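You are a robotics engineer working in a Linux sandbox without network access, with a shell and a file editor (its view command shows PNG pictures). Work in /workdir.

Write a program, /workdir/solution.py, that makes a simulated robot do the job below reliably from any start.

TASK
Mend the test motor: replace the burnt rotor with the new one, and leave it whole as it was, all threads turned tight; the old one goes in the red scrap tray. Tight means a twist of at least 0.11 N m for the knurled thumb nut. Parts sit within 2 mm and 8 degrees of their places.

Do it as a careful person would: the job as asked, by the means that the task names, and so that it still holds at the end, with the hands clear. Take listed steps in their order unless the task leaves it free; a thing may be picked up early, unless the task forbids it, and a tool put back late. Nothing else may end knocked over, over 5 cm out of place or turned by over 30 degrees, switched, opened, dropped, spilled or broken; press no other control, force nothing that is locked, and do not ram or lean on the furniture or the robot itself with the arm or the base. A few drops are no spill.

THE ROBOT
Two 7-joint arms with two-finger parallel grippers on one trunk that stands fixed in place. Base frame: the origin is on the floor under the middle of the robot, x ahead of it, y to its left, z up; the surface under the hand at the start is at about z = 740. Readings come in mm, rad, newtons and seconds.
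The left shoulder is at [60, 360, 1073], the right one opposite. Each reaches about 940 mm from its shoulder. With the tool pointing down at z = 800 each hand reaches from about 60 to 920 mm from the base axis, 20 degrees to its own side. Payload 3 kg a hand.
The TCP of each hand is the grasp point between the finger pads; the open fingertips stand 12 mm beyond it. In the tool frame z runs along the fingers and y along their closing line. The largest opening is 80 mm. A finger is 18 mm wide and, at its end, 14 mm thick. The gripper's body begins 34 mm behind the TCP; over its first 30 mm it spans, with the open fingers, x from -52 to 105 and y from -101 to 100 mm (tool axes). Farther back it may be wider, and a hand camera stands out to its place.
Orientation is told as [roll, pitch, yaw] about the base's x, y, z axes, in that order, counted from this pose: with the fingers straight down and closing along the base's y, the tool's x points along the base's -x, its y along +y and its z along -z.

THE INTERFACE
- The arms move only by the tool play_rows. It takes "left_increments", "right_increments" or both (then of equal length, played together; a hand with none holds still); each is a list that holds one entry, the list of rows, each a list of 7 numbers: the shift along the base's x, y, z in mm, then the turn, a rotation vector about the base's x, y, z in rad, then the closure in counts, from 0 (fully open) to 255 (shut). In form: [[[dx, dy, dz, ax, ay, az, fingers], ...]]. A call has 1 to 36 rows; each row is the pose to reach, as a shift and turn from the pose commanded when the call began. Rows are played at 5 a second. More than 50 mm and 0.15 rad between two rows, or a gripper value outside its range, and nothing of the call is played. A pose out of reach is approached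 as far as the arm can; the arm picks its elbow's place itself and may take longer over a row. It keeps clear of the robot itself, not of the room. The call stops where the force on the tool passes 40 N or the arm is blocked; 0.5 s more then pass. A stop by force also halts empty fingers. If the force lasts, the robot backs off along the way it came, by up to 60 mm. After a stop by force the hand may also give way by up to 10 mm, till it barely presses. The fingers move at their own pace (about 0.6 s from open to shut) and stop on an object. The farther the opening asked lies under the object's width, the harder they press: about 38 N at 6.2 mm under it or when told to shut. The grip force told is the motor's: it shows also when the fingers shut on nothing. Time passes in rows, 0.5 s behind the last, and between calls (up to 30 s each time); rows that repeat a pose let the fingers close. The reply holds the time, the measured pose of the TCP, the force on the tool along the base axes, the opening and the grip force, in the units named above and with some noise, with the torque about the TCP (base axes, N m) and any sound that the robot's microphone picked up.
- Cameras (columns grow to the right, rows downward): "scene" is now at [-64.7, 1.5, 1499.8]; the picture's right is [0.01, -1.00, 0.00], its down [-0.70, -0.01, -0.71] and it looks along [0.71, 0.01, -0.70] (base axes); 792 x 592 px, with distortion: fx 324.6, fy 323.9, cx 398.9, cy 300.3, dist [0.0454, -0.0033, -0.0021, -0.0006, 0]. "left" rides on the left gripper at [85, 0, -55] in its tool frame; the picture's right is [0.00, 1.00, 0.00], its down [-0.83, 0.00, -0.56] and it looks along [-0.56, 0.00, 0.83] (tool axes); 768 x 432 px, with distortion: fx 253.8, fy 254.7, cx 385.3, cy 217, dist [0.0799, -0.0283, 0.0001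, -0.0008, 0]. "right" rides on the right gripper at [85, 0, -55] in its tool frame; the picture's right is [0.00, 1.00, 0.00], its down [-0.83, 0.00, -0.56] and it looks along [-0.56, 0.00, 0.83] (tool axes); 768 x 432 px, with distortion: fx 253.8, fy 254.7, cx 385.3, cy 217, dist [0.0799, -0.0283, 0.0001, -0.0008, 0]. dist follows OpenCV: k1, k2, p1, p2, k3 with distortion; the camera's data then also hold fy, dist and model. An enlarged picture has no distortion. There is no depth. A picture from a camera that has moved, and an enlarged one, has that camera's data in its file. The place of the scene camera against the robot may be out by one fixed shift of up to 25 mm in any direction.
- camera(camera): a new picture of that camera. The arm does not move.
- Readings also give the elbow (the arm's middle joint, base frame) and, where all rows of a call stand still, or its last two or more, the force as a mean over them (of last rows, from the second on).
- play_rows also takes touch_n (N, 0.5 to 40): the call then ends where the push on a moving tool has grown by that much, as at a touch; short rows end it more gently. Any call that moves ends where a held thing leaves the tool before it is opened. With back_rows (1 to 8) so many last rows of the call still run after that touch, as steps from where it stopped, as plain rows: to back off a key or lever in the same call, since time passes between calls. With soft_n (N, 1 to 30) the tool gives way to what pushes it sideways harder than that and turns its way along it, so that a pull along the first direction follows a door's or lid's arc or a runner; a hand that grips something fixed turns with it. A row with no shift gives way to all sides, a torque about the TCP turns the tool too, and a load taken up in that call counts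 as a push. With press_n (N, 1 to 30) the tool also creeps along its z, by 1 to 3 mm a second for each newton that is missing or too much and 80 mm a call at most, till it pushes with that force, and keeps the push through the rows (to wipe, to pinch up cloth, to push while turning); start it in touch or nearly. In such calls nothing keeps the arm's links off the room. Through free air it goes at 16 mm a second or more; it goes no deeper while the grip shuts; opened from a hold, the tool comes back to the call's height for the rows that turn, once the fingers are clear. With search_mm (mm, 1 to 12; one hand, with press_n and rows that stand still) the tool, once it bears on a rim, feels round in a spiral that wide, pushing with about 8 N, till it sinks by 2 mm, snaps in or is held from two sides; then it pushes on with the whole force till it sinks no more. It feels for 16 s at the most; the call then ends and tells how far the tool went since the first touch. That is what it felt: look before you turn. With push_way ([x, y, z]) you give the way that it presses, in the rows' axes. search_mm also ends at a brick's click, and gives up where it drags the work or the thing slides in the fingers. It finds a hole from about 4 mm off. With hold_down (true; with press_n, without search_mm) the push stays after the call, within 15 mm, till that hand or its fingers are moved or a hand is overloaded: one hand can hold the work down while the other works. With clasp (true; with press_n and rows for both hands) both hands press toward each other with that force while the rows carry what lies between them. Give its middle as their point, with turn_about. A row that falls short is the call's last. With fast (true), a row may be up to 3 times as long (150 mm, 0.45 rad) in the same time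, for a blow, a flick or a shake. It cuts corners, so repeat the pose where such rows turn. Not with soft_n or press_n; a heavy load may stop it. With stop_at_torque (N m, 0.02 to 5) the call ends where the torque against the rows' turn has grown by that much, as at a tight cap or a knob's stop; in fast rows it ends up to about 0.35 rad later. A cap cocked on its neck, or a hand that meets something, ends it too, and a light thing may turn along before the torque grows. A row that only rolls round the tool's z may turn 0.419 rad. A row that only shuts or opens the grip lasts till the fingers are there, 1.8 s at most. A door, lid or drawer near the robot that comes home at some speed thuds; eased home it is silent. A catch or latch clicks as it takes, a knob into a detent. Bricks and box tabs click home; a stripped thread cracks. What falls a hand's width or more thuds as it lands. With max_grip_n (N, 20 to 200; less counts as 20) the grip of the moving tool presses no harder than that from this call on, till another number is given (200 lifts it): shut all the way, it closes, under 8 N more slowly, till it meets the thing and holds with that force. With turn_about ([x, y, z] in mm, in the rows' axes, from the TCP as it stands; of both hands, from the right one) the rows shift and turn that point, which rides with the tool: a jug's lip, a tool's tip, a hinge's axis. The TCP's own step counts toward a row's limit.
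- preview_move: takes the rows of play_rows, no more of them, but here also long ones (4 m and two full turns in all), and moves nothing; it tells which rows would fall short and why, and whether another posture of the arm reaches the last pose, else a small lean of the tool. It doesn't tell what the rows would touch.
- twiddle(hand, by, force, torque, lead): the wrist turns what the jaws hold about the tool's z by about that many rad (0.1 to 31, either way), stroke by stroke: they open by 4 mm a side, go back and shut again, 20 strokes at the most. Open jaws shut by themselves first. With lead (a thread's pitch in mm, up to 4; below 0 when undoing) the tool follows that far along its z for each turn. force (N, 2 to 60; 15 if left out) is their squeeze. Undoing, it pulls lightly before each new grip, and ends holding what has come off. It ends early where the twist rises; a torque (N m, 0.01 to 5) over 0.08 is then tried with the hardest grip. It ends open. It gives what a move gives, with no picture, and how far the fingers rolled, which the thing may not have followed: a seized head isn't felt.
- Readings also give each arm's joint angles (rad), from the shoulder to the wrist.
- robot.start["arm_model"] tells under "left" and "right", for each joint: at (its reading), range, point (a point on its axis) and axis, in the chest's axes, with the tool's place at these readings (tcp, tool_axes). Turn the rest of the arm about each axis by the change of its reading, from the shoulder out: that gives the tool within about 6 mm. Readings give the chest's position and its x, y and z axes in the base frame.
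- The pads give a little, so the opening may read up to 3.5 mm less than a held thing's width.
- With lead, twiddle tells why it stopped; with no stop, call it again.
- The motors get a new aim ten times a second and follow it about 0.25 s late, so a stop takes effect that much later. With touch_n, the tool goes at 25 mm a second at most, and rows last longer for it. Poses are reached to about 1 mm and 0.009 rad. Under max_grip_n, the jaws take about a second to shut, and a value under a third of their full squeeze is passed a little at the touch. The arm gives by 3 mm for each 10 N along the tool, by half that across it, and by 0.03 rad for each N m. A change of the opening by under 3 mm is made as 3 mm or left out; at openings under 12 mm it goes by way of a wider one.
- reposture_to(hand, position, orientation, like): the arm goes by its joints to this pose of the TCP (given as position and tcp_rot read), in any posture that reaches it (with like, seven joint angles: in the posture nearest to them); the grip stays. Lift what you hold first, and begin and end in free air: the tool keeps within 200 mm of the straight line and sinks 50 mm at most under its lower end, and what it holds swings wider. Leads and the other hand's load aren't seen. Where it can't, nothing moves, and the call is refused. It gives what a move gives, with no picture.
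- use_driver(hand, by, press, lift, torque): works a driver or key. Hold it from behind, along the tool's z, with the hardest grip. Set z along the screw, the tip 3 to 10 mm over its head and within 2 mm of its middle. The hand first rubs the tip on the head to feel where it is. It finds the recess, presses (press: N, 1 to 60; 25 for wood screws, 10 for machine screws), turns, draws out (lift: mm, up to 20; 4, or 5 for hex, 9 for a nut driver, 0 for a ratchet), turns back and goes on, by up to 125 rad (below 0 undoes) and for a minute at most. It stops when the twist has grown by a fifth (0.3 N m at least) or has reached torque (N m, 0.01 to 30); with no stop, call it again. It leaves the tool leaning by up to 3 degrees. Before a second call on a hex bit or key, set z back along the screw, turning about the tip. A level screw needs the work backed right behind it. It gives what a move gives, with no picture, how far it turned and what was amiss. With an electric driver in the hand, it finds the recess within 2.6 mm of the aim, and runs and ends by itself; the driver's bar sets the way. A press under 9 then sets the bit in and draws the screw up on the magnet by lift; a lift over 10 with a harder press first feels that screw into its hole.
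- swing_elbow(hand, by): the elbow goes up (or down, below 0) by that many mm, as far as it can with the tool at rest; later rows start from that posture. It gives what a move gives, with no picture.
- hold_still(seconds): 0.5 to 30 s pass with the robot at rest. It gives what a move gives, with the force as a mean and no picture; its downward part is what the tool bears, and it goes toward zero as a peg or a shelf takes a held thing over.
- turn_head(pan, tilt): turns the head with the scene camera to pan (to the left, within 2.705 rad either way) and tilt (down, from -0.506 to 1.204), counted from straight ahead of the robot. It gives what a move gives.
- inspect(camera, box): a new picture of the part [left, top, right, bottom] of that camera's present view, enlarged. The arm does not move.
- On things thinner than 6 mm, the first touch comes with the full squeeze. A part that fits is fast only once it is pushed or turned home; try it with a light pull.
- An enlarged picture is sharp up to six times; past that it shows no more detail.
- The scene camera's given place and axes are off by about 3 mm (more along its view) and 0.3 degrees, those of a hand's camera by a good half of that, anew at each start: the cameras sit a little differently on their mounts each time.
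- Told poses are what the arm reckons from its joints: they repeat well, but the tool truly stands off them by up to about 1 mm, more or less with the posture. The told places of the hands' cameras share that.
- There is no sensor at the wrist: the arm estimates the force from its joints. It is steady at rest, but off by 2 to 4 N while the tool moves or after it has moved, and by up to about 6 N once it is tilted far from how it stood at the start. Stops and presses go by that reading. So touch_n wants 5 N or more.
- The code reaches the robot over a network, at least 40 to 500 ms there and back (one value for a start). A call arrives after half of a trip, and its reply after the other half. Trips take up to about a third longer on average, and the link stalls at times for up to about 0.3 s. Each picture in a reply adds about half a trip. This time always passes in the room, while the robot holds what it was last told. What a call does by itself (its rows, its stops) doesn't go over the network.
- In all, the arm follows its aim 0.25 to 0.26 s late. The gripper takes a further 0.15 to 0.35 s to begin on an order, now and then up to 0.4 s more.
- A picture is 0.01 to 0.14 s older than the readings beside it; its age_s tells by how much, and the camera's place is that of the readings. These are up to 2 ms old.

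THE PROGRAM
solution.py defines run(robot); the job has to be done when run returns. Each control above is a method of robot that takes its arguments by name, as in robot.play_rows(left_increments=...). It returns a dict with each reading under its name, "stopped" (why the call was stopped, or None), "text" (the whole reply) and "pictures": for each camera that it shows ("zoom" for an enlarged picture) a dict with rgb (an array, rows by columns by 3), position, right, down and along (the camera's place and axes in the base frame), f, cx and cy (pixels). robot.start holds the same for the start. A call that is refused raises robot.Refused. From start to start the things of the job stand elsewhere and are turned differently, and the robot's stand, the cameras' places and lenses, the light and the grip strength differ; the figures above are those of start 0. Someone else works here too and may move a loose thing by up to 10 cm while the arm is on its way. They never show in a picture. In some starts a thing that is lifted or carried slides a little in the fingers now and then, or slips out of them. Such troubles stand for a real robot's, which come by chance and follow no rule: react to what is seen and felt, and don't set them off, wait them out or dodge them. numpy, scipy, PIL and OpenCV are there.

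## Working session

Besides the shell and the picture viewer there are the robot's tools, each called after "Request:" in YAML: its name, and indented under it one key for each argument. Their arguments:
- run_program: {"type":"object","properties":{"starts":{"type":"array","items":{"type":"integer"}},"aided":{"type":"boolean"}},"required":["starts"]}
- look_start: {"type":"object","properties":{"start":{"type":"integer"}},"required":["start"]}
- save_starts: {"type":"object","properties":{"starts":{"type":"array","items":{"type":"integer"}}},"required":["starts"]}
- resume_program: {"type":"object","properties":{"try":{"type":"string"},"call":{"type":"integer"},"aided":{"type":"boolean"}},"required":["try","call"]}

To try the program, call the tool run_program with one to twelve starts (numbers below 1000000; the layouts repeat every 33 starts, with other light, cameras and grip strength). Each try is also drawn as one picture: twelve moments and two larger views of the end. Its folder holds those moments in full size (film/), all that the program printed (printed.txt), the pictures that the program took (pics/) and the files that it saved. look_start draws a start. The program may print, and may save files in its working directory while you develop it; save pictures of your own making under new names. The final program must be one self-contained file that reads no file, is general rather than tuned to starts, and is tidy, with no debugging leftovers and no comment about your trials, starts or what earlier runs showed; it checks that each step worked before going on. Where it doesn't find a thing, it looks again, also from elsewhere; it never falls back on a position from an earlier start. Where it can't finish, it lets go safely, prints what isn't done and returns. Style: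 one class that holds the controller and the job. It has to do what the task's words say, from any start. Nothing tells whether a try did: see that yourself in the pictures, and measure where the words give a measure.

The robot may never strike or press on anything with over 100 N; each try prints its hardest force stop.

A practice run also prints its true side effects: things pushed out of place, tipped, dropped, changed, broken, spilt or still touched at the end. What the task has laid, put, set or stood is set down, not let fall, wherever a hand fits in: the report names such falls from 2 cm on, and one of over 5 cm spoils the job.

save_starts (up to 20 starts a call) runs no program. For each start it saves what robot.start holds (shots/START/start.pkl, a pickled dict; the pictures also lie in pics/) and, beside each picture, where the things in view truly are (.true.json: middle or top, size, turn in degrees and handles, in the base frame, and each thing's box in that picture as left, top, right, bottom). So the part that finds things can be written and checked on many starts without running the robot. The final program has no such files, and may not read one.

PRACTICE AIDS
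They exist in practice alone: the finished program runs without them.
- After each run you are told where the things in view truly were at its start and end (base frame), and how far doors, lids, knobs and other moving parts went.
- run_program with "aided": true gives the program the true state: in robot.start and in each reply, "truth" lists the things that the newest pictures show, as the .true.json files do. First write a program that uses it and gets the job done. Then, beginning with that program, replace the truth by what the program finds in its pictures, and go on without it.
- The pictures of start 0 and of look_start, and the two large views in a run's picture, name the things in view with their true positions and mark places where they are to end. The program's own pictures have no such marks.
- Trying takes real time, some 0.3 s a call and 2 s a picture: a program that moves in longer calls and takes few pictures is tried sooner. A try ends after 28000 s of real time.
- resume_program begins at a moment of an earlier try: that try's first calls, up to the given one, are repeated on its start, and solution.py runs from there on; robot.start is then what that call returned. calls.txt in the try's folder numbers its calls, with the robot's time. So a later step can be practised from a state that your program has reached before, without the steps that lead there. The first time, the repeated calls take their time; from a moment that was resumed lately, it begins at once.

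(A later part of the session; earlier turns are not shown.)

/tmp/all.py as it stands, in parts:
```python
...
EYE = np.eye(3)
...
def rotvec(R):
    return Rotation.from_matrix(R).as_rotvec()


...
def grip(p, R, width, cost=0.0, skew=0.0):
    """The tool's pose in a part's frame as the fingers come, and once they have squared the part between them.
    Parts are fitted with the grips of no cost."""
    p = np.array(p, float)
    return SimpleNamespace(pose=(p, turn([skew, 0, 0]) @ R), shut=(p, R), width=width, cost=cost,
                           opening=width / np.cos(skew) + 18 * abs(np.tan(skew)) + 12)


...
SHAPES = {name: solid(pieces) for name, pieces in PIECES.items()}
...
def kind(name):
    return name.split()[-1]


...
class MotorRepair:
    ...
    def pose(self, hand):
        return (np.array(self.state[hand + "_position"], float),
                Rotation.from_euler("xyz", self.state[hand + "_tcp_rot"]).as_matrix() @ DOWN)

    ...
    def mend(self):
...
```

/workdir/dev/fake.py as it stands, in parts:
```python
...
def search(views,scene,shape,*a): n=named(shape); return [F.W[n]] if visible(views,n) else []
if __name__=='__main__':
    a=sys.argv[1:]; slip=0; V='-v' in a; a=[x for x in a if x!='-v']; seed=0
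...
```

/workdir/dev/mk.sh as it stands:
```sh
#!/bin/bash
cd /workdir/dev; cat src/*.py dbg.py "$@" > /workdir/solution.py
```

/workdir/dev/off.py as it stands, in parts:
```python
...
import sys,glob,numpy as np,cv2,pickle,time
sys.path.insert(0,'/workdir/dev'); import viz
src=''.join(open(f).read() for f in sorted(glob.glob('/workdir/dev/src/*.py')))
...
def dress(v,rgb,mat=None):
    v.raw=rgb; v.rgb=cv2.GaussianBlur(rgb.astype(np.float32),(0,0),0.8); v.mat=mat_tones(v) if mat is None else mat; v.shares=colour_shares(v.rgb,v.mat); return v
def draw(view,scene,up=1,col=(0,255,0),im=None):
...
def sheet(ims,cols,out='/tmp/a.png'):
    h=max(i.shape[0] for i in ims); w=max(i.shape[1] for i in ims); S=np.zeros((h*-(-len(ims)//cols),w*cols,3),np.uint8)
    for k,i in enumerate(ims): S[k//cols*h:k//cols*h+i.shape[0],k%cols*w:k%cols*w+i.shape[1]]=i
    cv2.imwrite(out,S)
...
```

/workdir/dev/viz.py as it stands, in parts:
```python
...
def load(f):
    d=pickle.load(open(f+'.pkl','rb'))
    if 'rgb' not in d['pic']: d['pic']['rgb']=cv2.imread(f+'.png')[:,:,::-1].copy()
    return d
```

```bash
cd /workdir/dev; cp dbg.py dbg_old.py; cat > dbg.py <<'EOF'


# ======== DEBUG WRAPPER (not part of the final program) ========
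import pickle, time, inspect as _insp
np.set_printoptions(precision=2, suppress=True, linewidth=200)
_LOG = open('log.txt', 'w', buffering=1)
_S = SimpleNamespace(t=0.0, truth={}, nfit=0, ncall=0, npic=0, rgb=None)
def log(*a): print(*a, file=_LOG)
class _Rob:
    def __init__(s, robot): s.r = robot; s.start = robot.start; s.Refused = robot.Refused
    def __getattr__(s, control):
        def f(**k):
            try: l = getattr(s.r, control)(**k)
            except s.r.Refused as e: log('  REFUSED', control, e); raise
            _S.ncall += 1
            if control in ('camera', 'inspect'):
                _S.npic += 1; _S.truth = [t for t in l.get('truth', []) if 'centre' in t]
                _S.rgb = list(l['pictures'].values())[0]['rgb']
                return l
            _S.t = l['t']
            with open('log.pkl', 'ab') as g: pickle.dump((_S.ncall, control, k, {a: b for a, b in l.items() if a != 'pictures'}), g)
            h = k.get('hand') or ('left' if 'left_increments' in k else 'right')
            ex = [x[:170] for x in l['text'].split('\n') if not x.startswith(('left_', 'right_', 't:', 'chest', 'head', 'stops so far')) and 'joints allow' not in x]
            who = [fr.function for fr in _insp.stack(0)[2:8] if fr.function not in ('rows', 'play', 'move', 'attempt', 'mend', 'run', 'f', '<module>')][:2]
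            n = len(k[h + '_increments'][0]) if h + '_increments' in k else control
            log('  #%d %.1f %s %s %s' % (_S.ncall, l['t'], '<'.join(who), h[0], n), l[h + '_position'], l[h + '_tcp_rot'], 'F', l[h + '_wrist_force'], 'w', l[h + '_gripper_width'], l[h + '_gripper_force'], 'q2', l[h + '_joint angles'][2], 'q6', l[h + '_joint angles'][6], ex or '')
            return l
        return f
_fit = fit
_TN = {'whole': 'motor frame', 'motor': 'motor frame', 'tray': 'red scrap tray', 'holder': 'rotor holder', 'bridge': 'bearing bridge', 'left nut': 'knurled thumb nut', 'right nut': 'knurled thumb nut'}
_TC = {'rotor': 6.1, 'bridge': -14.5, 'nut': 0, 'motor': 58, 'whole': 58, 'tray': 20, 'holder': 8}
def fit(views, scene, shape, pose, spread, reach=4.0, axes=EYE):
    res, q = _fit(views, scene, shape, pose, spread, reach, axes)
    name = next((n for n in SHAPES if SHAPES[n] is shape), 'motor' if shape.radius > 60 else 'pads')
    _S.nfit += 1
    c = res[0] + res[1][:, 2] * _TC.get(kind(name), 0)
    T = [t for t in _S.truth if t['name'] == _TN.get(name, name)]
    T = min(T, key=lambda t: np.linalg.norm(t['centre'] - c)) if T else None
    log('  fit%d %s %s q %.2f' % (_S.nfit, _insp.stack(0)[1].function, name, q), 'at', res[0].round(1), 'z', res[1][:, 2], 'moved', (res[0] - pose[0]).round(1), rotvec(res[1] @ pose[1].T).round(3),
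        *(('ERR', (c - T['centre']).round(1), 'tilt', T.get('tilt')) if T else ()))
    def lite(sc): return [(next((n for n in SHAPES if SHAPES[n] is s), s), p, R) for s, p, R in sc]
    vs = [{**{k: v for k, v in vars(w).items() if k not in ('rgb', 'shares')}} for w in views]
    with open('fits.pkl', 'ab') as g:
        pickle.dump(dict(n=_S.nfit, name=name, who=_insp.stack(0)[1].function, views=vs, scene=lite(scene), shape=lite([(shape, 0, 0)])[0][0], pose=pose, spread=spread, reach=reach, axes=axes, res=res, q=q, truth=T, t=_S.t), g)
    return res, q
class Dbg(MotorRepair):
    def picture(self, hand, point=None, size=0.0):
        v = super().picture(hand, point, size)
        v.file = 'v%03d.png' % _S.npic; v.mat = self.cameras[hand].mat; v.hand = hand
        cv2.imwrite(v.file, _S.rgb[:, :, ::-1]); log('  #%d pic %s' % (_S.ncall, v.file))
        return v
    def attempt(self, action, *a):
        if action.__name__ not in ('tidy_up', 'move'): log('== %.1f' % _S.t, action.__name__, *a, 'cpu %.0f' % time.process_time())
        try:
            action(*a); return True
        except (RuntimeError, self.robot.Refused) as fault:
            print('Trouble at %.0f:' % _S.t, fault); log('!! TROUBLE', fault); return False
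    def pick(self, hand, name, grip):
        log(' pick', hand, name, 'cost %.1f' % grip.cost, grip.pose[0], grip.pose[1][:, 2]); return super().pick(hand, name, grip)
def run(robot):
    try: Dbg(_Rob(robot)).mend()
    finally: print('sim t', _S.t, 'calls', _S.ncall, 'pics', _S.npic, 'cpu %.0f' % time.process_time())
EOF
cat > rep.py <<'EOF'
"""replay of logged fits.  rep.py RUNDIR n n n  -> /tmp/a.png"""
import sys; sys.path.insert(0,'/workdir/dev')
from off import *
def fits(d):
    out=[]
    with open(d+'/fits.pkl','rb') as f:
        while True:
            try: out.append(pickle.load(f))
            except EOFError: return out
def views_of(d,F):
    vs=[]
    for w in F['views']:
        v=SimpleNamespace(**w); vs.append(dress(v,cv2.imread(d+'/'+v.file)[:,:,::-1].copy(),v.mat))
    return vs
def sh(s): return SHAPES[s] if isinstance(s,str) else s
def scene_of(F): return [(sh(s),p,R) for s,p,R in F['scene']]
def show(d,F,res=None,k=0):
    v=views_of(d,F)[k]; im=draw(v,[(sh(F['shape']),*(res or F['res']))]+v.own[:1]*0)
    cv2.putText(im,'%d %s %s %.2f'%(F['n'],F['who'],F['name'],F['q']),(5,15),0,.5,(0,255,255),1); return im
def rundir(a):
    import os
    return a if os.path.isdir(a) else sorted(glob.glob('/workdir/runs/*'+a))[-1]
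if __name__=='__main__':
    d=rundir(sys.argv[1]); Fs={F['n']:F for F in fits(d)}
    ims=[show(d,Fs[int(a.split(':')[0])],k=int((a+':0').split(':')[1])) for a in sys.argv[2:]]
    ims=[im[:, max(0,(im.shape[1]-768)//2):][:, :768] for im in ims]
    sheet(ims,2 if len(ims)>1 else 1)
EOF
./mk.sh; cd /workdir; python -c "import solution"; rm -f log.txt
```

```text
(no output)
```

Request:
run_program:
  starts: [0,1,2,10]
  aided: true

```text
start 0: the program ran to its end; ended at 250 s after 89 calls; force stops 0; side effects: none; picture: runs/015_start0/film.png
truly, at the start (base frame, mm): motor frame middle [720.0, -120.0, 798.0], turned 90.0 degrees; field stator middle [720.0, -120.0, 793.0], turned 90.0 degrees; new rotor middle [621.0, -62.0, 754.0], turned 28.0 degrees; bearing bridge middle [720.0, -120.0, 827.0], turned 90.0 degrees; knurled thumb nut middle [720.0, -153.0, 848.0], turned 90.0 degrees; knurled thumb nut middle [720.0, -87.0, 848.0], turned 90.0 degrees; burnt rotor middle [720.0, -120.0, 798.0], turned 90.0 degrees; red scrap tray top [720.0, 105.0, 743.0], turned 90.0 degrees; rotor holder middle [720.0, -300.0, 748.0], turned 90.0 degrees; leaflet middle [474.0, -123.0, 873.0], turned 91.0 degrees; red scrap tray middle [720.0, 105.0, 760.0], turned 90.0 degrees
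truly, at the end (base frame, mm): motor frame middle [720.0, -120.0, 798.0], turned 90.0 degrees; field stator middle [719.0, -120.0, 793.0], turned 90.0 degrees; new rotor middle [621.0, -62.0, 754.0], turned 28.0 degrees; bearing bridge middle [640.0, -398.0, 757.0], turned 90.0 degrees; knurled thumb nut middle [800.0, -359.0, 746.0], turned -79.0 degrees; knurled thumb nut middle [800.0, -279.0, 746.0], turned 7.0 degrees; burnt rotor middle [720.0, -120.0, 798.0], turned 90.0 degrees; red scrap tray top [720.0, 105.0, 743.0], turned 90.0 degrees; rotor holder middle [720.0, -300.0, 748.0], turned 90.0 degrees; leaflet middle [474.0, -123.0, 873.0], turned 91.0 degrees
Trouble at 229: the burnt rotor lies where no hand can take it
Trouble at 229: the burnt rotor lies where no hand can take it
Trouble at 229: the burnt rotor lies where no hand can take it
Trouble at 229: the burnt rotor lies where no hand can take it
Trouble at 229: the burnt rotor lies where no hand can take it
Trouble at 229: the burnt rotor lies where no hand can take it
Trouble at 229: the burnt rotor lies where no hand can take it
Not done: scrap the burnt rotor, put in the new rotor, put on the bridge, tighten the left nut, tighten the right nut
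sim t 249.7 calls 89 pics 14 cpu 27

start 1: the program ran to its end; ended at 422 s after 148 calls; force stops 0; side effects: none; picture: runs/015_start1/film.png
truly, at the start (base frame, mm): motor frame middle [770.0, -20.0, 798.0], turned 90.0 degrees; field stator middle [770.0, -20.0, 793.0], turned 90.0 degrees; new rotor middle [684.0, -229.0, 754.0], turned -38.0 degrees; bearing bridge middle [770.0, -20.0, 827.0], turned 90.0 degrees; knurled thumb nut middle [770.0, -53.0, 848.0], turned 90.0 degrees; knurled thumb nut middle [770.0, 13.0, 848.0], turned 90.0 degrees; burnt rotor middle [770.0, -20.0, 798.0], turned 90.0 degrees; red scrap tray top [770.0, 205.0, 743.0], turned 90.0 degrees; leaflet middle [519.0, -17.0, 873.0], turned 89.0 degrees; red scrap tray middle [770.0, 205.0, 760.0], turned 90.0 degrees; rotor holder middle [770.0, -200.0, 748.0], turned 90.0 degrees
truly, at the end (base frame, mm): motor frame middle [770.0, -20.0, 798.0], turned 90.0 degrees; field stator middle [770.0, -20.0, 793.0], turned 91.0 degrees; new rotor middle [770.0, -20.0, 798.0], turned -169.0 degrees; bearing bridge middle [686.0, -101.0, 751.0], turned 94.0 degrees; knurled thumb nut middle [839.0, -279.0, 746.0], turned 6.0 degrees; knurled thumb nut middle [760.0, 360.0, 746.0], turned -34.0 degrees; burnt rotor middle [769.0, 204.0, 758.0], turned 180.0 degrees; red scrap tray top [770.0, 205.0, 743.0], turned 90.0 degrees; red scrap tray middle [770.0, 205.0, 760.0], turned 90.0 degrees; rotor holder middle [770.0, -200.0, 748.0], turned 90.0 degrees
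Trouble at 271: the bridge has slipped from the fingers
Trouble at 408: the bridge lies where no hand can take it
Trouble at 408: the bridge lies where no hand can take it
Trouble at 408: the bridge lies where no hand can take it
Trouble at 408: the bridge lies where no hand can take it
Trouble at 408: the bridge lies where no hand can take it
Trouble at 408: the bridge lies where no hand can take it
Trouble at 408: the bridge lies where no hand can take it
Not done: put on the bridge, tighten the left nut, tighten the right nut
sim t 421.5 calls 148 pics 27 cpu 32

start 2: the program ran to its end; ended at 816 s after 389 calls; force stops 0; side effects: none; picture: runs/015_start2/film.png
truly, at the start (base frame, mm): motor frame middle [720.0, -20.0, 798.0], turned 90.0 degrees; field stator middle [720.0, -20.0, 793.0], turned 90.0 degrees; new rotor middle [752.0, -127.0, 755.0], turned -79.0 degrees; bearing bridge middle [720.0, -20.0, 827.0], turned 90.0 degrees; knurled thumb nut middle [720.0, -53.0, 848.0], turned 90.0 degrees; knurled thumb nut middle [720.0, 13.0, 848.0], turned 90.0 degrees; burnt rotor middle [720.0, -20.0, 798.0], turned 90.0 degrees; red scrap tray top [720.0, 205.0, 743.0], turned 90.0 degrees; leaflet middle [478.0, -57.0, 873.0], turned 91.0 degrees; red scrap tray middle [720.0, 205.0, 760.0], turned 90.0 degrees
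truly, at the end (base frame, mm): motor frame middle [720.0, -20.0, 798.0], turned 90.0 degrees; field stator middle [720.0, -20.0, 793.0], turned 90.0 degrees; new rotor middle [720.0, -20.0, 798.0], turned 168.0 degrees; bearing bridge middle [720.0, -20.0, 827.0], turned 90.0 degrees; knurled thumb nut middle [839.0, -199.0, 746.0], turned -105.0 degrees; knurled thumb nut middle [720.0, 13.0, 848.0], turned 41.0 degrees; burnt rotor middle [721.0, 198.0, 758.0], turned 120.0 degrees; red scrap tray top [720.0, 205.0, 743.0], turned 90.0 degrees; red scrap tray middle [720.0, 205.0, 760.0], turned 90.0 degrees
Trouble at 110: the left nut has slipped from the fingers
Trouble at 230: the right nut has slipped from the fingers
Trouble at 328: the new rotor has slipped from the fingers
Trouble at 435: the left nut has slipped from the fingers
Trouble at 589: the right nut sits askew in the fingers
Trouble at 612: the right nut sits askew in the fingers
Trouble at 635: the right nut sits askew in the fingers
Trouble at 656: the right nut sits askew in the fingers
Trouble at 675: the right nut has slipped from the fingers
Trouble at 735: the right nut sits askew in the fingers
Trouble at 794: the right nut sits askew in the fingers
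Not done: tighten the right nut
sim t 816.4 calls 389 pics 82 cpu 61

start 10: the program ran to its end; ended at 625 s after 320 calls; force stops 0; side effects: none; picture: runs/015_start10/film.png
truly, at the start (base frame, mm): motor frame middle [770.0, 30.0, 798.0], turned 90.0 degrees; field stator middle [770.0, 30.0, 793.0], turned 90.0 degrees; new rotor middle [886.0, -131.0, 754.0], turned 108.0 degrees; bearing bridge middle [770.0, 30.0, 827.0], turned 90.0 degrees; knurled thumb nut middle [770.0, -3.0, 848.0], turned 90.0 degrees; knurled thumb nut middle [770.0, 63.0, 848.0], turned 90.0 degrees; burnt rotor middle [770.0, 30.0, 798.0], turned 90.0 degrees; red scrap tray top [749.0, 158.0, 743.0], turned 1.0 degrees; leaflet middle [525.0, 38.0, 873.0], turned 92.0 degrees; red scrap tray middle [749.0, 158.0, 760.0], turned 1.0 degrees; rotor holder middle [770.0, -150.0, 748.0], turned 90.0 degrees
truly, at the end (base frame, mm): motor frame middle [770.0, 30.0, 798.0], turned 90.0 degrees; field stator middle [771.0, 30.0, 793.0], turned 90.0 degrees; new rotor middle [770.0, 29.0, 798.0], turned 154.0 degrees; bearing bridge middle [770.0, 29.0, 828.0], turned 90.0 degrees; knurled thumb nut middle [770.0, -3.0, 848.0], turned 162.0 degrees; knurled thumb nut middle [760.0, 318.0, 746.0], turned 57.0 degrees; burnt rotor middle [751.0, 157.0, 758.0], turned 2.0 degrees; red scrap tray top [749.0, 158.0, 743.0], turned 1.0 degrees
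Trouble at 489: the right nut sits askew in the fingers
Trouble at 510: the right nut sits askew in the fingers
Trouble at 530: the right nut sits askew in the fingers
Trouble at 551: the right nut sits askew in the fingers
Trouble at 572: the right nut sits askew in the fingers
Trouble at 591: the right nut sits askew in the fingers
Trouble at 613: the right nut sits askew in the fingers
Not done: tighten the right nut
sim t 625.5 calls 320 pics 67 cpu 26
```

```bash
cd /workdir/runs; cut -c1-210 015_start0/log.txt | head -150
```

```text
  #1 1.2  l 1 [561.0, 143.7, 1107.9] [0.0, 0.0, -0.004] F [-0.2, 0.0, 0.1] w 50.0 0.1 q2 0.084 q6 0.403 
  #2 2.8  r 2 [623.4, -304.4, 1080.1] [0.0, 0.0, -0.003] F [-0.8, -0.1, 0.7] w 50.0 0.1 q2 0.01 q6 0.101 
  #3 3.9 travel<survey l 2 [585.3, 170.3, 1080.0] [0.0, 0.0, -0.004] F [-0.9, 0.6, 0.1] w 50.0 0.0 q2 0.054 q6 0.344 
  #4 5.3 travel<survey r 4 [585.5, -169.8, 1080.2] [-0.002, 0.0, -0.005] F [0.2, -0.3, 0.5] w 50.0 0.0 q2 0.134 q6 0.356 
  #5 pic v001.png
  #6 pic v002.png
  fit1 survey pads q 0.43 at [ 583.   171.1 1081.1] z [-0. -0. -1.] moved [-1.4  0.9  1.2] [-0.  0.  0.]
  #7 pic v003.png
  #8 pic v004.png
  fit2 survey pads q 0.65 at [ 585.3 -169.3 1079.3] z [-0. -0. -1.] moved [-0.1  0.6 -0.9] [-0.  0.  0.]
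  fit3 <genexpr> leaflet q 0.83 at [ 572.5 -120.5  740. ] z [ 0. -0.  1.] moved [  3.6 -12.2   0. ] [ 0.    0.   -0.04] ERR [  98.5    2.5 -133. ] tilt 0
  fit4 <genexpr> leaflet q 0.79 at [ 572.4 -120.2  740. ] z [ 0. -0.  1.] moved [  9.6 -13.2   0. ] [ 0.    0.   -0.07] ERR [  98.4    2.8 -133. ] tilt 0
  fit5 <genexpr> tray q 0.76 at [720.3 104.7 740. ] z [0. 0. 1.] moved [ 0.4 -0.   0. ] [-0.    0.   -0.03] ERR [ 0.3 -0.3  0. ] tilt 0
  fit6 <genexpr> tray q 0.74 at [720.2 104.7 740. ] z [0. 0. 1.] moved [-0.4 -0.2  0. ] [-0.  0.  0.] ERR [ 0.2 -0.3  0. ] tilt 0
  fit7 <genexpr> tray q 0.44 at [735.1 119.1 740. ] z [ 0. -0.  1.] moved [ 3.2 -0.4  0. ] [0.   0.   0.09] ERR [15.1 14.1  0. ] tilt 0
  fit8 <genexpr> whole q 0.80 at [ 720.6 -121.1  740. ] z [-0.  0.  1.] moved [0.5 0.1 0. ] [-0.   -0.   -0.04] ERR [ 0.6 -1.1  0. ] tilt 0
  fit9 <genexpr> whole q 0.82 at [ 720.7 -121.1  740. ] z [-0.  0.  1.] moved [ 0.9 -0.7  0. ] [-0.   -0.    0.02] ERR [ 0.7 -1.1  0. ] tilt 0
  fit10 <genexpr> whole q 0.82 at [ 720.6 -121.1  740. ] z [-0.  0.  1.] moved [ 0.9 -0.9  0. ] [-0.   -0.    0.02] ERR [ 0.6 -1.1  0. ] tilt 0
  fit11 <genexpr> holder q 0.83 at [ 720.  -302.5  740. ] z [-0.  0.  1.] moved [ 0.3 -1.2  0. ] [-0.   -0.   -0.05] ERR [-0.  -2.5  0. ] tilt 0
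  fit12 <genexpr> holder q 0.83 at [ 720.  -302.5  740. ] z [-0.  0.  1.] moved [ 0.3 -0.1  0. ] [-0.   -0.    0.01] ERR [-0.  -2.5  0. ] tilt 0
  fit13 <genexpr> holder q 0.50 at [ 719.  -301.7  740. ] z [0. 0. 1.] moved [ 0.9 -0.   0. ] [-0.    0.    0.17] ERR [-1.  -1.7  0. ] tilt 0
  fit14 <genexpr> new rotor q 0.68 at [624.2 -67.6 753.8] z [-0.49  0.87  0.04] moved [2.2 1.4 0. ] [-0.05 -0.02  0.01] ERR [ 0.2 -0.3  0. ] tilt 90
  fit15 <genexpr> new rotor q 0.70 at [624.3 -67.5 753.7] z [-0.5   0.87  0.03] moved [ 0.3  0.1 -0.1] [-0.02 -0.01 -0.  ] ERR [ 0.3 -0.2 -0.1] tilt 90
  fit16 <genexpr> new rotor q 0.49 at [623.7 -66.7 753.5] z [ 0.49 -0.87 -0.08] moved [ 2.4  0.6 -0.8] [-0.06 -0.02 -0.02] ERR [  5.7 -10.   -1. ] tilt 90
  fit17 <genexpr> new rotor q 0.18 at [ 741.6 -139.   766. ] z [ 0.88 -0.33 -0.35] moved [ 0.3 -0.2  0. ] [0.   0.   0.01] ERR [126.  -79.    9.8] tilt 90
  fit18 <genexpr> new rotor q 0.07 at [ 759.9 -141.8  763.5] z [-0.9   0.4  -0.15] moved [-0.6 -1.   0.3] [ 0. -0.  0.] ERR [133.3 -77.3   8.6] tilt 90
  fit19 <genexpr> new rotor q 0.26 at [ 719.6 -121.8  791.8] z [ 0.   -0.01  1.  ] moved [-1.  -0.7 -0.5] [ 0.01  0.   -0.  ] ERR [ 98.6 -59.9  43.9] tilt 90
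  #9 13.6 travel<take_turn l 7 [599.7, 439.9, 1080.1] [0.0, 0.0, 0.004] F [-0.4, -0.4, -0.7] w 50.0 0.1 q2 -0.188 q6 -0.143 
  #10 17.1 travel<lookout r 14 [625.2, -27.5, 864.1] [0.0, 0.353, 1.574] F [0.2, 0.3, -0.3] w 50.0 0.1 q2 0.264 q6 -0.689 
  #11 pic v005.png
  fit20 <genexpr> new rotor q 0.62 at [624.5 -67.6 754.1] z [-0.47  0.88 -0.03] moved [ 1.6  1.2 -1.9] [ 0.04  0.02 -0.  ] ERR [ 0.6 -0.3 -0.1] tilt 90
  fit21 <genexpr> new rotor q 0.63 at [624.5 -67.6 753.9] z [-0.47  0.88 -0.02] moved [0.2 0.2 0.6] [ 0.01  0.01 -0.02] ERR [ 0.6 -0.2 -0.3] tilt 90
  fit22 <genexpr> new rotor q 0.43 at [624.1 -67.  753.7] z [ 0.48 -0.88 -0.05] moved [1.8 0.4 0.3] [-0.1  -0.05 -0.02] ERR [  6.  -10.3  -0.5] tilt 90
  fit23 <genexpr> new rotor q 0.65 at [ 735.5 -123.7  813.6] z [-0.18  0.85  0.49] moved [ 0.4 -2.5 -2.6] [ 0.07  0.07 -0.11] ERR [113.3 -56.5  62.6] tilt 90
  fit24 <genexpr> new rotor q 0.05 at [ 742.3 -130.4  769. ] z [ 0.94 -0.34  0.04] moved [-0.9  8.8  0. ] [-0.   -0.    0.03] ERR [127.1 -70.5  15.2] tilt 90
  fit25 <genexpr> new rotor q 0.17 at [ 719.2 -121.1  792.6] z [0.   0.01 1.  ] moved [-1.5 -0.   0.3] [-0.01  0.01 -0.  ] ERR [ 98.2 -59.1  44.7] tilt 90
== 17.1 unscrew left nut cpu 9
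  #12 25.0 travel<straddle r 21 [708.5, -80.6, 898.6] [-0.019, -0.035, -1.051] F [0.6, 0.1, 1.3] w 27.1 0.1 q2 -0.099 q6 1.45 
  #13 26.3 travel<straddle r 3 [719.9, -87.6, 903.0] [-0.002, -0.004, -1.422] F [0.7, 1.3, 0.6] w 27.1 0.1 q2 -0.152 q6 1.752 
  #14 pic v006.png
  fit26 see_motor motor q 0.78 at [ 720.  -121.5  740. ] z [-0. -0.  1.] moved [-0.6 -0.4 -0. ] [ 0.   -0.   -0.01] ERR [-0.  -1.5 -0. ] tilt 0
  fit27 look left nut q 0.68 at [720.  -88.4 848.7] z [-0.  0.  1.] moved [-0.   0.1  0.2] [-0. -0. -0.] ERR [ 0.  -1.4  0.7] tilt 0
  #15 27.6 straddle<unscrew r 1 [720.6, -88.7, 875.0] [0.0, -0.003, -1.419] F [0.4, 0.4, 1.6] w 27.1 0.0 q2 -0.147 q6 1.744 
  #16 29.5 feel<straddle r 6 [719.5, -88.7, 858.8] [-0.002, -0.003, -1.419] F [0.2, 0.9, 0.5] w 27.1 0.1 q2 -0.145 q6 1.744 
  #17 33.4 stroke<unscrew r 14 [719.7, -88.6, 859.3] [0.002, 0.004, -2.506] F [0.5, 2.0, -0.2] w 16.8 38.2 q2 0.756 q6 -3.023 
  #18 37.2 stroke<unscrew r 14 [719.6, -88.6, 859.1] [0.003, 0.001, -1.427] F [0.7, -0.1, 0.5] w 26.7 0.1 q2 -0.134 q6 1.752 
  #19 41.1 stroke<unscrew r 14 [720.0, -89.0, 860.1] [0.002, 0.0, -2.503] F [0.4, 1.4, 0.2] w 16.8 38.0 q2 0.742 q6 -3.037 
  #20 44.8 stroke<unscrew r 14 [719.9, -89.0, 860.5] [0.002, -0.002, -1.433] F [0.2, 0.0, 0.7] w 26.7 0.1 q2 -0.157 q6 1.751 
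  #21 48.8 stroke<unscrew r 14 [720.1, -88.1, 860.9] [0.003, 0.002, -2.504] F [0.5, -0.6, 0.6] w 16.8 37.7 q2 0.75 q6 -3.028 
  #22 52.7 stroke<unscrew r 14 [720.2, -88.7, 861.5] [0.002, -0.004, -1.433] F [0.6, 1.6, 0.4] w 26.7 0.0 q2 -0.147 q6 1.756 
  #23 56.5 stroke<unscrew r 14 [719.7, -88.4, 861.7] [0.002, 0.005, -2.505] F [1.4, -0.3, 1.1] w 16.8 38.1 q2 0.757 q6 -3.026 
  #24 60.4 stroke<unscrew r 14 [719.4, -88.2, 861.3] [0.001, 0.004, -1.436] F [-0.4, 0.8, -0.1] w 26.7 0.1 q2 -0.138 q6 1.758 
  #25 64.2 stroke<unscrew r 14 [719.6, -88.5, 862.2] [0.002, 0.004, -2.505] F [0.6, 0.4, -0.4] w 16.8 37.8 q2 0.764 q6 -3.025 
  #26 68.1 stroke<unscrew r 14 [719.9, -88.6, 862.6] [0.003, -0.004, -1.433] F [0.0, -0.1, 0.1] w 26.9 0.1 q2 -0.134 q6 1.763 
  #27 72.0 stroke<unscrew r 14 [719.7, -88.7, 863.0] [0.002, 0.003, -2.505] F [0.0, 1.4, 0.1] w 16.8 38.0 q2 0.768 q6 -3.025 
  #28 75.8 stroke<unscrew r 14 [720.1, -88.4, 863.1] [0.002, 0.0, -1.435] F [0.9, 0.9, 0.3] w 26.9 0.0 q2 -0.122 q6 1.766 
  #29 79.7 stroke<unscrew r 14 [720.1, -88.3, 863.6] [0.002, 0.002, -2.501] F [0.8, 0.8, 0.2] w 16.8 38.0 q2 0.75 q6 -3.035 
  #30 83.5 stroke<unscrew r 14 [719.8, -88.8, 863.2] [0.002, -0.002, -1.433] F [1.4, 0.9, -0.1] w 26.7 0.1 q2 -0.148 q6 1.754 
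  #31 94.1 twiddle<unscrew r twiddle [719.6, -88.7, 869.7] [0.003, -0.004, -2.297] F [1.0, 0.7, 0.2] w 17.0 25.8 q2 0.764 q6 -3.238 ['fingers rolled: -5.411', 'strokes: 2', 'stopped: it has come off its thread 
  #32 95.2 unscrew r 2 [719.3, -88.2, 884.8] [0.003, -0.002, -2.297] F [-0.5, 0.7, -0.1] w 17.0 26.8 q2 0.777 q6 -3.243 
  #33 96.8 travel<bring r swing_elbow [719.1, -87.9, 884.9] [0.003, -0.002, -2.297] F [0.0, 0.7, 0.4] w 17.0 26.3 q2 0.405 q6 -3.409 ['right hand out of reach, approached as far as the arm can: row 1']
  #34 101.8 travel<bring r 21 [758.3, -179.2, 929.8] [0.0, 0.005, 1.355] F [0.5, 1.0, 0.9] w 17.0 26.3 q2 -0.042 q6 -1.114 
  #35 106.6 travel<bring r 21 [800.0, -280.6, 929.9] [0.0, -0.007, -1.569] F [0.2, 1.1, -1.1] w 17.0 26.6 q2 -0.538 q6 1.475 
  #36 108.5 travel<bring r 6 [800.6, -279.9, 787.6] [0.002, 0.003, -1.567] F [1.2, 0.7, 0.6] w 17.0 26.4 q2 -0.478 q6 1.431 
  #37 pic v007.png
  fit28 see_load left nut q 0.45 at [ 799.8 -280.5  776.8] z [-0.  0.  1.] moved [ 0.  -0.4 -0.1] [-0.01 -0.    0.  ] ERR [-0.2 -1.5  0.8] tilt 0
  #38 110.0 set_down<put_aside r 2 [799.4, -280.0, 769.5] [0.0, 0.002, -1.567] F [0.2, 0.8, -0.5] w 17.0 26.3 q2 -0.468 q6 1.429 
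  #39 111.7 feel<set_down r 5 [799.8, -280.1, 757.7] [0.002, 0.002, -1.576] F [1.5, -0.9, 2.4] w 17.0 26.3 q2 -0.461 q6 1.44 
  #40 112.8 jaws<release r 1 [799.8, -280.2, 755.5] [0.001, 0.011, -1.576] F [1.5, 0.0, 1.4] w 30.0 0.0 q2 -0.456 q6 1.433 
  #41 114.2 release<set_down r 4 [799.9, -279.6, 805.5] [0.0, 0.011, -1.576] F [1.1, 0.2, 0.2] w 30.0 0.0 q2 -0.478 q6 1.44 
  #42 pic v008.png
  fit29 look left nut q 0.45 at [ 799.4 -280.6  747.3] z [-0.    0.01  1.  ] moved [-0.6 -0.6  0.7] [-0.01 -0.   -0.01] ERR [-0.6 -1.6  1.3] tilt 0
== 114.2 unscrew right nut cpu 10
  #43 116.1 travel<straddle r swing_elbow [799.5, -280.0, 805.8] [0.0, 0.007, -1.576] F [0.3, -0.4, 0.6] w 30.0 0.1 q2 -0.03 q6 1.662 ['right hand out of reach, approached as far as the arm can: row 1']
  #44 117.8 travel<straddle r 5 [720.1, -154.6, 904.0] [-0.002, 0.0, -1.517] F [0.7, 1.1, -0.7] w 27.1 0.1 q2 0.016 q6 1.826 
  #45 pic v009.png
  fit30 see_motor motor q 0.85 at [ 719.9 -121.7  740. ] z [-0. -0.  1.] moved [-0.1 -0.1 -0. ] [ 0.   -0.    0.01] ERR [-0.1 -1.7 -0. ] tilt 0
  fit31 look right nut q 0.61 at [ 720.1 -154.6  849. ] z [0. 0. 1.] moved [0.1 0.1 0.5] [-0.  0. -0.] ERR [ 0.1 -1.6  1. ] tilt 0
  #46 119.1 straddle<unscrew r 1 [719.5, -154.6, 874.9] [-0.003, 0.002, -1.517] F [0.7, 0.7, 1.1] w 27.1 0.1 q2 0.014 q6 1.822 
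  #47 120.9 feel<straddle r 6 [719.9, -154.8, 859.1] [-0.003, 0.002, -1.517] F [0.3, 0.5, 0.6] w 27.1 0.1 q2 0.012 q6 1.822 
  #48 124.8 stroke<unscrew r 14 [720.0, -154.8, 859.9] [0.0, -0.002, -2.593] F [1.0, 1.1, 0.5] w 17.0 38.0 q2 0.881 q6 -2.955 
  #49 128.7 stroke<unscrew r 14 [720.2, -154.8, 860.5] [0.0, -0.004, -1.518] F [0.4, 0.1, 0.1] w 27.1 0.1 q2 -0.009 q6 1.819 
  #50 132.6 stroke<unscrew r 14 [720.1, -154.8, 860.7] [0.002, -0.002, -2.592] F [-0.3, -0.2, -0.5] w 16.8 37.5 q2 0.892 q6 -2.951 
  #51 136.4 stroke<unscrew r 14 [720.5, -155.3, 860.4] [-0.004, 0.0, -1.52] F [0.8, -0.1, -0.5] w 26.9 0.0 q2 0.014 q6 1.827 
  #52 141.0 stroke<unscrew r 14 [719.8, -154.7, 860.8] [0.002, -0.002, -2.597] F [-0.1, 1.1, 0.7] w 16.8 37.8 q2 0.88 q6 -2.951 
  #53 144.7 stroke<unscrew r 14 [719.7, -155.4, 862.5] [0.0, 0.004, -1.525] F [0.6, 1.0, -0.7] w 26.9 0.0 q2 0.0 q6 1.824 
  #54 148.3 stroke<unscrew r 14 [720.3, -154.5, 862.9] [0.001, 0.0, -2.593] F [-0.5, 2.5, 1.3] w 16.8 37.7 q2 0.894 q6 -2.95 
  #55 152.9 stroke<unscrew r 14 [719.4, -154.8, 862.2] [-0.001, -0.005, -1.51] F [0.6, 0.2, 0.5] w 26.9 0.1 q2 0.033 q6 1.833 
  #56 156.8 stroke<unscrew r 14 [719.6, -154.7, 862.7] [0.002, 0.0, -2.597] F [0.0, 0.6, 0.1] w 16.8 37.1 q2 0.897 q6 -2.946 
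  #57 160.6 stroke<unscrew r 14 [720.3, -155.4, 862.3] [0.002, 0.0, -1.525] F [0.1, 0.4, 0.4] w 26.7 0.1 q2 0.035 q6 1.843 
  #58 164.6 stroke<unscrew r 14 [720.1, -154.9, 862.7] [0.0, 0.0, -2.595] F [0.9, 0.3, 1.2] w 16.8 38.2 q2 0.897 q6 -2.95 
  #59 168.3 stroke<unscrew r 14 [720.0, -154.7, 863.6] [0.0, -0.003, -1.522] F [0.7, 1.6, 1.0] w 26.7 0.0 q2 0.035 q6 1.845 
  #60 172.9 stroke<unscrew r 14 [719.5, -154.6, 863.6] [0.002, 0.002, -2.595] F [0.1, 1.3, 0.2] w 16.8 38.1 q2 0.894 q6 -2.948 
  #61 176.7 stroke<unscrew r 14 [720.7, -155.5, 865.8] [0.0, 0.0, -1.522] F [0.9, -0.2, -0.5] w 26.7 0.1 q2 0.038 q6 1.84 
  #62 187.8 twiddle<unscrew r twiddle [720.8, -154.3, 870.1] [0.0, 0.0, -2.384] F [0.0, 0.0, -0.3] w 16.8 26.0 q2 0.887 q6 -3.171 ['fingers rolled: -5.411', 'strokes: 2', 'stopped: it has come off its thread an
  #63 188.9 unscrew r 2 [720.6, -153.9, 884.8] [0.002, 0.0, -2.384] F [0.8, 1.2, 0.0] w 16.8 25.6 q2 0.901 q6 -3.178 
  #64 190.9 travel<bring r swing_elbow [720.5, -153.4, 884.5] [0.0, 0.0, -2.384] F [-0.1, 1.8, -0.1] w 16.8 25.2 q2 0.166 q6 -3.52 ['right hand out of reach, approached as far as the arm can: row 1']
  #65 194.7 travel<bring r 14 [799.8, -360.1, 786.8] [0.0, -0.004, 3.138] F [0.6, -0.3, 0.0] w 16.8 25.7 q2 -0.023 q6 -3.149 
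  #66 pic v010.png
  fit32 see_load right nut q 0.17 at [ 799.  -359.7  775.3] z [ 0.02 -0.    1.  ] moved [ 0.   0.  -1.3] [0.   0.01 0.  ] ERR [-0.  -0.7  1.3] tilt 0
  #67 196.2 set_down<put_aside r 2 [800.4, -359.8, 769.1] [0.0, -0.004, 3.138] F [0.5, 1.7, 0.9] w 16.8 25.0 q2 -0.019 q6 -3.147 
  #68 197.8 feel<set_down r 5 [800.2, -359.7, 759.6] [0.0, -0.002, 3.138] F [-3.2, 0.5, 5.7] w 16.8 25.6 q2 -0.016 q6 -3.147 
  #69 199.9 jaws<release r 1 [800.1, -359.7, 759.5] [0.0, -0.004, 3.138] F [-0.5, 0.9, -0.1] w 29.6 0.0 q2 -0.016 q6 -3.147 
  #70 201.5 release<set_down r 4 [800.3, -360.2, 806.3] [0.0, -0.004, 3.138] F [-0.1, 0.5, -0.5] w 29.6 0.1 q2 -0.009 q6 -3.142 
  #71 pic v011.png
  fit33 look right nut q 0.38 at [ 798.6 -359.4  747.5] z [0.02 0.   1.  ] moved [-1.4  0.6  0.9] [-0.    0.02  0.03] ERR [-1.4 -0.4  1.5] tilt 0
== 201.5 clear_away bridge cpu 11
 pick right bridge cost 3.2 [  0. -20.   0.] [ 0.    0.39 -0.92]
  #72 207.6 travel<pick r 21 [754.5, -246.9, 852.8] [0.204, -0.096, 0.459] F [0.3, 0.5, 1.3] w 35.7 0.1 q2 -0.34 q6 -0.703 
  #73 211.6 travel<pick r 16 [720.7, -161.4, 888.1] [0.0, 0.403, -1.564] F [0.3, 0.7, 0.3] w 35.7 0.1 q2 -0.55 q6 1.223 
  #74 pic v012.png
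  fit34 see_motor motor q 0.84 at [ 719.6 -121.4  739.9] z [-0.  0.  1.] moved [-0.3  0.3 -0.1] [-0.   -0.    0.01] ERR [-0.4 -1.4 -0.1] tilt 0
  fit35 look bridge q 0.84 at [ 719.3 -121.3  842.2] z [0. 0. 1.] moved [-0.3  0.1  0.3] [-0.    0.   -0.01] ERR [ 0.3 -1.3  0.7] tilt 0
  #75 212.9 pick<pick r 1 [719.2, -153.1, 869.8] [0.0, 0.403, -1.562] F [0.3, 0.2, 1.4] w 35.7 0.0 q2 -0.529 q6 1.213 
  #76 215.0 feel<pick r 7 [719.3, -141.9, 841.8] [0.0, 0.403, -1.571] F [0.6, 1.6, 0.6] w 35.7 0.0 q2 -0.497 q6 1.21 
  #77 216.4 jaws<shut r 1 [719.2, -141.7, 841.8] [0.0, 0.403, -1.571] F [1.0, 1.5, 0.8] w 23.5 37.7 q2 -0.497 q6 1.21 
  #78 218.1 pick<pick r 5 [719.2, -141.7, 886.6] [0.0, 0.403, -1.571] F [0.4, 0.5, -0.7] w 23.5 38.1 q2 -0.525 q6 1.26 
  #79 219.6 travel<bring r swing_elbow [719.6, -141.5, 887.1] [-0.002, 0.401, -1.571] F [0.4, 1.1, -0.4] w 23.5 38.1 q2 -0.436 q6 1.29 ['right hand out of reach, approached as far as the arm can: row 1']
  #80 223.7 travel<bring r 17 [640.1, -420.9, 801.1] [0.0, 0.401, -1.571] F [1.4, 1.1, -0.6] w 23.5 38.6 q2 -0.489 q6 0.726 
  #81 pic v013.png
  fit36 see_load bridge q 0.83 at [ 639.4 -400.   801.1] z [0.   0.01 1.  ] moved [-0.   0.1 -0.2] [-0.02 -0.   -0.  ] ERR [-0.6 -1.3 -0.4] tilt 0
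  #82 225.0 set_down<put_aside r 2 [640.1, -420.1, 783.7] [-0.002, 0.414, -1.568] F [0.1, 1.3, 0.3] w 23.5 37.9 q2 -0.464 q6 0.698 
  #83 226.6 feel<set_down r 5 [640.3, -419.8, 771.9] [-0.002, 0.414, -1.568] F [-0.6, 1.6, 4.3] w 23.5 37.6 q2 -0.45 q6 0.684 
  #84 227.9 jaws<release r 1 [640.2, -419.9, 770.8] [-0.002, 0.414, -1.568] F [0.5, 0.8, 1.1] w 36.5 0.0 q2 -0.449 q6 0.684 
  #85 229.4 release<set_down r 4 [640.1, -440.8, 816.6] [-0.002, 0.414, -1.568] F [1.4, 0.4, -0.5] w 36.5 0.0 q2 -0.522 q6 0.712 
  #86 pic v014.png
  fit37 look bridge q 0.84 at [ 639.7 -399.   771.7] z [0.   0.02 1.  ] moved [-0.3  1.  -0.3] [-0.02  0.   -0.  ] ERR [-0.3 -1.2  0.2] tilt 0
== 229.4 scrap burnt rotor cpu 13
!! TROUBLE the burnt rotor lies where no hand can take it
== 229.4 scrap burnt rotor cpu 15
!! TROUBLE the burnt rotor lies where no hand can take it
== 229.4 scrap burnt rotor cpu 17
!! TROUBLE the burnt rotor lies where no hand can take it
== 229.4 scrap burnt rotor cpu 19
!! TROUBLE the burnt rotor lies where no hand can take it
== 229.4 scrap burnt rotor cpu 21
!! TROUBLE the burnt rotor lies where no hand can take it
== 229.4 scrap burnt rotor cpu 23
!! TROUBLE the burnt rotor lies where no hand can take it
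== 229.4 scrap burnt rotor cpu 25
!! TROUBLE the burnt rotor lies where no hand can take it
== 229.4 withdraw right cpu 27
  #87 245.1 travel<withdraw r swing_elbow [640.2, -440.6, 816.6] [-0.002, 0.414, -1.568] F [1.3, 0.7, -0.5] w 36.5 0.0 q2 -0.421 q6 0.745 ['right hand out of reach, approached as far as the arm can: row 1']
  #88 248.8 travel<withdraw r 15 [600.0, -439.7, 1079.6] [0.002, -0.005, 0.004] F [0.3, 0.0, 0.1] w 36.5 0.1 q2 -0.45 q6 -0.147 
== 248.8 withdraw left cpu 27
  #89 249.7 travel<withdraw l 1 [599.6, 439.8, 1079.6] [0.004, 0.0, 0.003] F [-0.2, 0.7, 1.5] w 50.0 0.1 q2 -0.185 q6 -0.138 
```

```bash
cd /workdir/runs; cat > ../dev/lg.sh <<'EOF'
#!/bin/bash
# lg.sh RUN from to : log lines between sim times, strokes left out
d=$(ls -d /workdir/runs/*$1 | tail -1)
awk -v a=${2:-0} -v b=${3:-9999} '/^  #[0-9]+ [0-9]/{t=$2} /^==/{t=$2} t>=a&&t<=b' $d/log.txt | grep -v ' pic v' | grep -v "${4:-stroke<}" | sed -e 's/right hand out of reach, approached as far as the arm can/OOR/;s/left hand out of reach, approached as far as the arm can/OOR/;s/ q2 / /;s/ q6 / /;s/, /,/g;s/  */ /g' | cut -c1-${W:-190}
EOF
chmod +x ../dev/lg.sh; ../dev/lg.sh 015_start10 380 512
```

```text
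 #174 385.9 jaws<release r 1 [770.2,0.2,860.7] [0.003,0.0,-2.431] F [-0.5,0.5,-1.5] w 27.1 0.0 0.492 -3.232 
 #175 387.2 release<screw_on r 4 [770.5,0.1,910.0] [0.003,0.0,-2.431] F [0.3,-0.5,-1.5] w 27.1 0.0 0.503 -3.241 
 #176 388.4 travel<straddle r swing_elbow [770.5,0.0,910.8] [0.0,0.0,-2.433] F [-0.8,-1.2,-0.3] w 27.1 0.1 0.265 -3.306 ['OOR: row 1']
 #177 389.2 travel<straddle r 1 [770.9,-2.5,904.6] [0.002,-0.002,-2.433] F [0.2,-0.4,-1.4] w 27.1 0.0 0.267 -3.307 
 fit65 see_motor motor q 0.70 at [770.5 30.4 739.9] z [ 0. -0. 1.] moved [ 0.7 -0.2 -0.1] [ 0. 0. -0.01] ERR [ 0.5 0.4 -0.1] tilt 0
 fit66 look left nut q 0.55 at [770.8 -2. 854.4] z [-0. 0. 1.] moved [-0.5 0.6 1.8] [-0. -0. -0.] ERR [0.8 1. 1.4] tilt 0
 #179 390.3 straddle<screw_on r 1 [771.1,-2.1,879.3] [0.002,0.0,-2.433] F [-0.9,-0.6,0.3] w 27.1 0.1 0.265 -3.304 
 #180 392.1 feel<straddle r 6 [770.7,-2.6,863.8] [0.002,-0.002,-2.433] F [-0.1,-0.1,0.1] w 27.1 0.1 0.264 -3.302 
 #191 469.0 twiddle<screw_on r twiddle [770.4,-2.9,857.9] [0.007,-0.007,0.862] F [-0.8,0.9,-0.9] w 28.1 0.1 0.045 -0.387 ['fingers rolled: 9.896','strokes: 5','stopped: the twist at the wris
 #192 469.8 jaws<release r 1 [770.4,-2.9,858.0] [0.007,-0.007,0.862] F [-0.8,0.7,-1.0] w 28.1 0.0 0.045 -0.387 
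 #193 471.2 release<screw_on r 4 [770.3,-3.0,907.8] [0.007,-0.007,0.862] F [-0.6,-0.5,0.3] w 28.1 0.0 0.047 -0.387 
 fit67 see_motor motor q 0.54 at [771.4 30.7 740.3] z [ 0. -0. 1.] moved [0.9 0.3 0.3] [ 0. 0. -0.02] ERR [1.4 0.7 0.3] tilt 0
 fit68 look left nut q 0.78 at [770.9 -2.1 847.1] z [-0. -0. 1.] moved [-0.5 0.2 -1.6] [ 0. -0. 0.] ERR [ 0.9 0.9 -0.9] tilt 0
== 471.2 screw_on right nut cpu 19
 pick left right nut cost 0.0 [ 0. 0. 10.5] [ 0. 0. -1.]
 #195 475.0 travel<take_turn r 13 [599.9,-440.6,1079.9] [0.001,0.002,-0.009] F [-2.0,0.7,-1.5] w 28.1 0.0 -0.229 -0.14 
 #196 477.4 travel<pick l 9 [761.0,319.4,808.1] [0.002,0.002,0.0] F [-0.1,-1.7,1.0] w 29.7 0.1 -0.154 -0.03 
 fit69 look right nut q 0.46 at [759. 320.6 747.7] z [-0.01 0. 1. ] moved [-2.3 0.9 0.5] [-0. -0.01 0.02] ERR [-1. -0.4 1.7] tilt 0
 #198 478.4 pick<pick l 1 [759.9,321.0,788.7] [0.0,-0.002,0.0] F [0.5,-1.3,0.7] w 29.7 0.1 -0.148 -0.035 
 #199 480.3 feel<pick l 7 [759.5,321.0,757.7] [0.0,0.0,0.0] F [0.0,-1.1,3.4] w 29.7 0.1 -0.138 -0.037 
 #200 481.5 jaws<shut l 1 [759.4,321.0,757.6] [0.0,0.0,0.0] F [0.0,-1.4,3.4] w 17.2 35.9 -0.138 -0.037 
 #201 482.9 pick<pick l 4 [759.4,321.0,787.3] [0.0,0.0,0.0] F [-0.2,-1.0,-1.1] w 17.2 35.7 -0.145 -0.033 
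 #202 486.6 travel<screw_on l 16 [771.2,63.7,884.6] [0.0,-0.002,1.414] F [-0.4,0.4,1.1] w 17.2 35.8 -0.36 1.672 
 #203 487.4 line_up<screw_on l 1 [771.2,63.8,884.5] [0.0,-0.002,1.423] F [0.0,0.2,2.0] w 17.2 35.9 -0.36 1.681 
 fit70 see_load right nut q 0.44 at [772.4 65.6 872.5] z [-0. -0.03 1. ] moved [ 0.3 2.5 -1.1] [ 0.03 -0. -0. ] ERR [ 1.4 0.6 -0.5] tilt 0
 fit71 see_motor motor q 0.77 at [771.6 28.9 740.3] z [-0. -0. 1.] moved [ 0.2 -1.8 0.3] [ 0. -0. 0.01] ERR [ 1.6 -1.1 0.3] tilt 0
 #205 488.6 line_up<screw_on l 2 [771.0,59.5,872.0] [0.002,-0.002,1.421] F [-0.4,-0.2,2.5] w 17.2 35.6 -0.354 1.686 
 fit72 see_load right nut q 0.41 at [772.6 64.3 858.2] z [-0.01 -0.06 1. ] moved [ 0.4 3. -1.8] [ 0.04 -0.01 0. ] ERR [ 1.6 4.3 -2.8] tilt 0
 fit73 see_motor motor q 0.76 at [771.7 28.4 741.1] z [-0. -0. 1.] moved [ 0.1 -0.6 1.1] [ 0. -0. -0.] ERR [ 1.7 -1.6 1.1] tilt 0
!! TROUBLE the right nut sits askew in the fingers
 #207 490.3 travel<bring l swing_elbow [771.0,59.5,872.1] [-0.002,0.004,1.421] F [-0.2,-0.5,0.2] w 17.2 35.8 -0.147 1.761 ['OOR: row 1']
 #208 493.2 travel<bring l 11 [759.5,315.7,789.7] [0.0,0.065,1.569] F [0.2,-2.4,1.1] w 17.2 35.7 -0.159 1.457 
 fit74 see_load right nut q 0.43 at [760.4 319.6 775.8] z [-0. 0.01 1. ] moved [ 0. -0.2 -0.1] [-0.01 0. -0. ] ERR [ 0.4 3.6 -3.2] tilt 4
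 #210 494.4 set_down<put_aside l 2 [760.2,315.2,772.3] [-0.002,0.056,1.57] F [-0.3,0.1,1.8] w 17.2 36.2 -0.159 1.459 
 #211 496.0 feel<set_down l 5 [759.7,315.4,758.9] [-0.002,0.056,1.57] F [1.0,-0.4,2.1] w 17.2 36.3 -0.154 1.456 
 #212 497.1 jaws<release l 1 [760.4,315.5,758.9] [-0.002,0.056,1.57] F [0.0,-0.2,2.3] w 30.0 0.1 -0.154 1.457 
 #213 498.5 release<set_down l 4 [759.9,318.3,809.3] [-0.002,0.056,1.57] F [0.1,-1.3,-0.1] w 30.0 0.0 -0.173 1.463 
 fit75 look right nut q 0.44 at [761.8 314.1 747.2] z [ 0. -0.01 1. ] moved [ 1.8 -5.9 0.6] [ 0.01 0. -0. ] ERR [ 0.8 -0.9 1.2] tilt 0
== 498.5 screw_on right nut cpu 20
 pick left right nut cost 0.0 [ 0. 0. 10.5] [ 0. 0. -1.]
 #215 499.8 travel<pick l 1 [761.8,314.5,807.3] [-0.002,-0.002,1.571] F [0.0,-1.0,0.9] w 30.0 0.0 -0.209 1.517 
 fit76 look right nut q 0.48 at [761.6 313.5 747.8] z [ 0. -0.01 1. ] moved [-0.2 -0.6 0.6] [0.01 0. 0.03] ERR [ 0.6 -1.5 1.8] tilt 0
 #217 500.9 pick<pick l 1 [761.2,313.9,787.9] [-0.002,-0.002,1.569] F [0.1,-1.3,2.3] w 30.0 0.0 -0.202 1.513 
 #218 502.7 feel<pick l 6 [761.7,313.0,758.7] [-0.002,-0.002,1.569] F [0.2,-1.2,2.8] w 30.0 0.2 -0.192 1.51 
 #219 503.8 jaws<shut l 1 [761.7,313.0,758.5] [-0.002,-0.002,1.569] F [0.6,-1.0,2.6] w 17.2 35.8 -0.192 1.51 
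 #220 505.2 pick<pick l 4 [761.2,313.6,787.9] [-0.002,-0.002,1.571] F [0.4,-0.3,0.6] w 17.2 36.0 -0.202 1.513 
 #221 509.0 travel<screw_on l 16 [771.7,61.2,885.6] [0.005,0.0,1.423] F [-0.2,-0.4,0.5] w 17.2 36.6 -0.154 1.759 
 #222 509.8 line_up<screw_on l 1 [771.7,61.3,885.4] [0.005,0.0,1.423] F [0.0,-0.4,0.6] w 17.2 36.1 -0.155 1.759 
 fit77 see_load right nut q 0.37 at [772.8 63.7 873.3] z [-0. -0.03 1. ] moved [ 0.4 2.7 -1. ] [ 0.03 -0.01 0. ] ERR [0.8 0.7 0.3] tilt 0
 fit78 see_motor motor q 0.70 at [771.6 28.8 740.4] z [ 0. -0. 1.] moved [-0.1 0.4 0.4] [0. 0. 0.] ERR [ 1.6 -1.2 0.4] tilt 0
!! TROUBLE the right nut sits askew in the fingers
```

```bash
cd /workdir/dev; OMP_NUM_THREADS=1 python rep.py 015_start10 69 70 72 74 75 77
```

```text
(no output)
```

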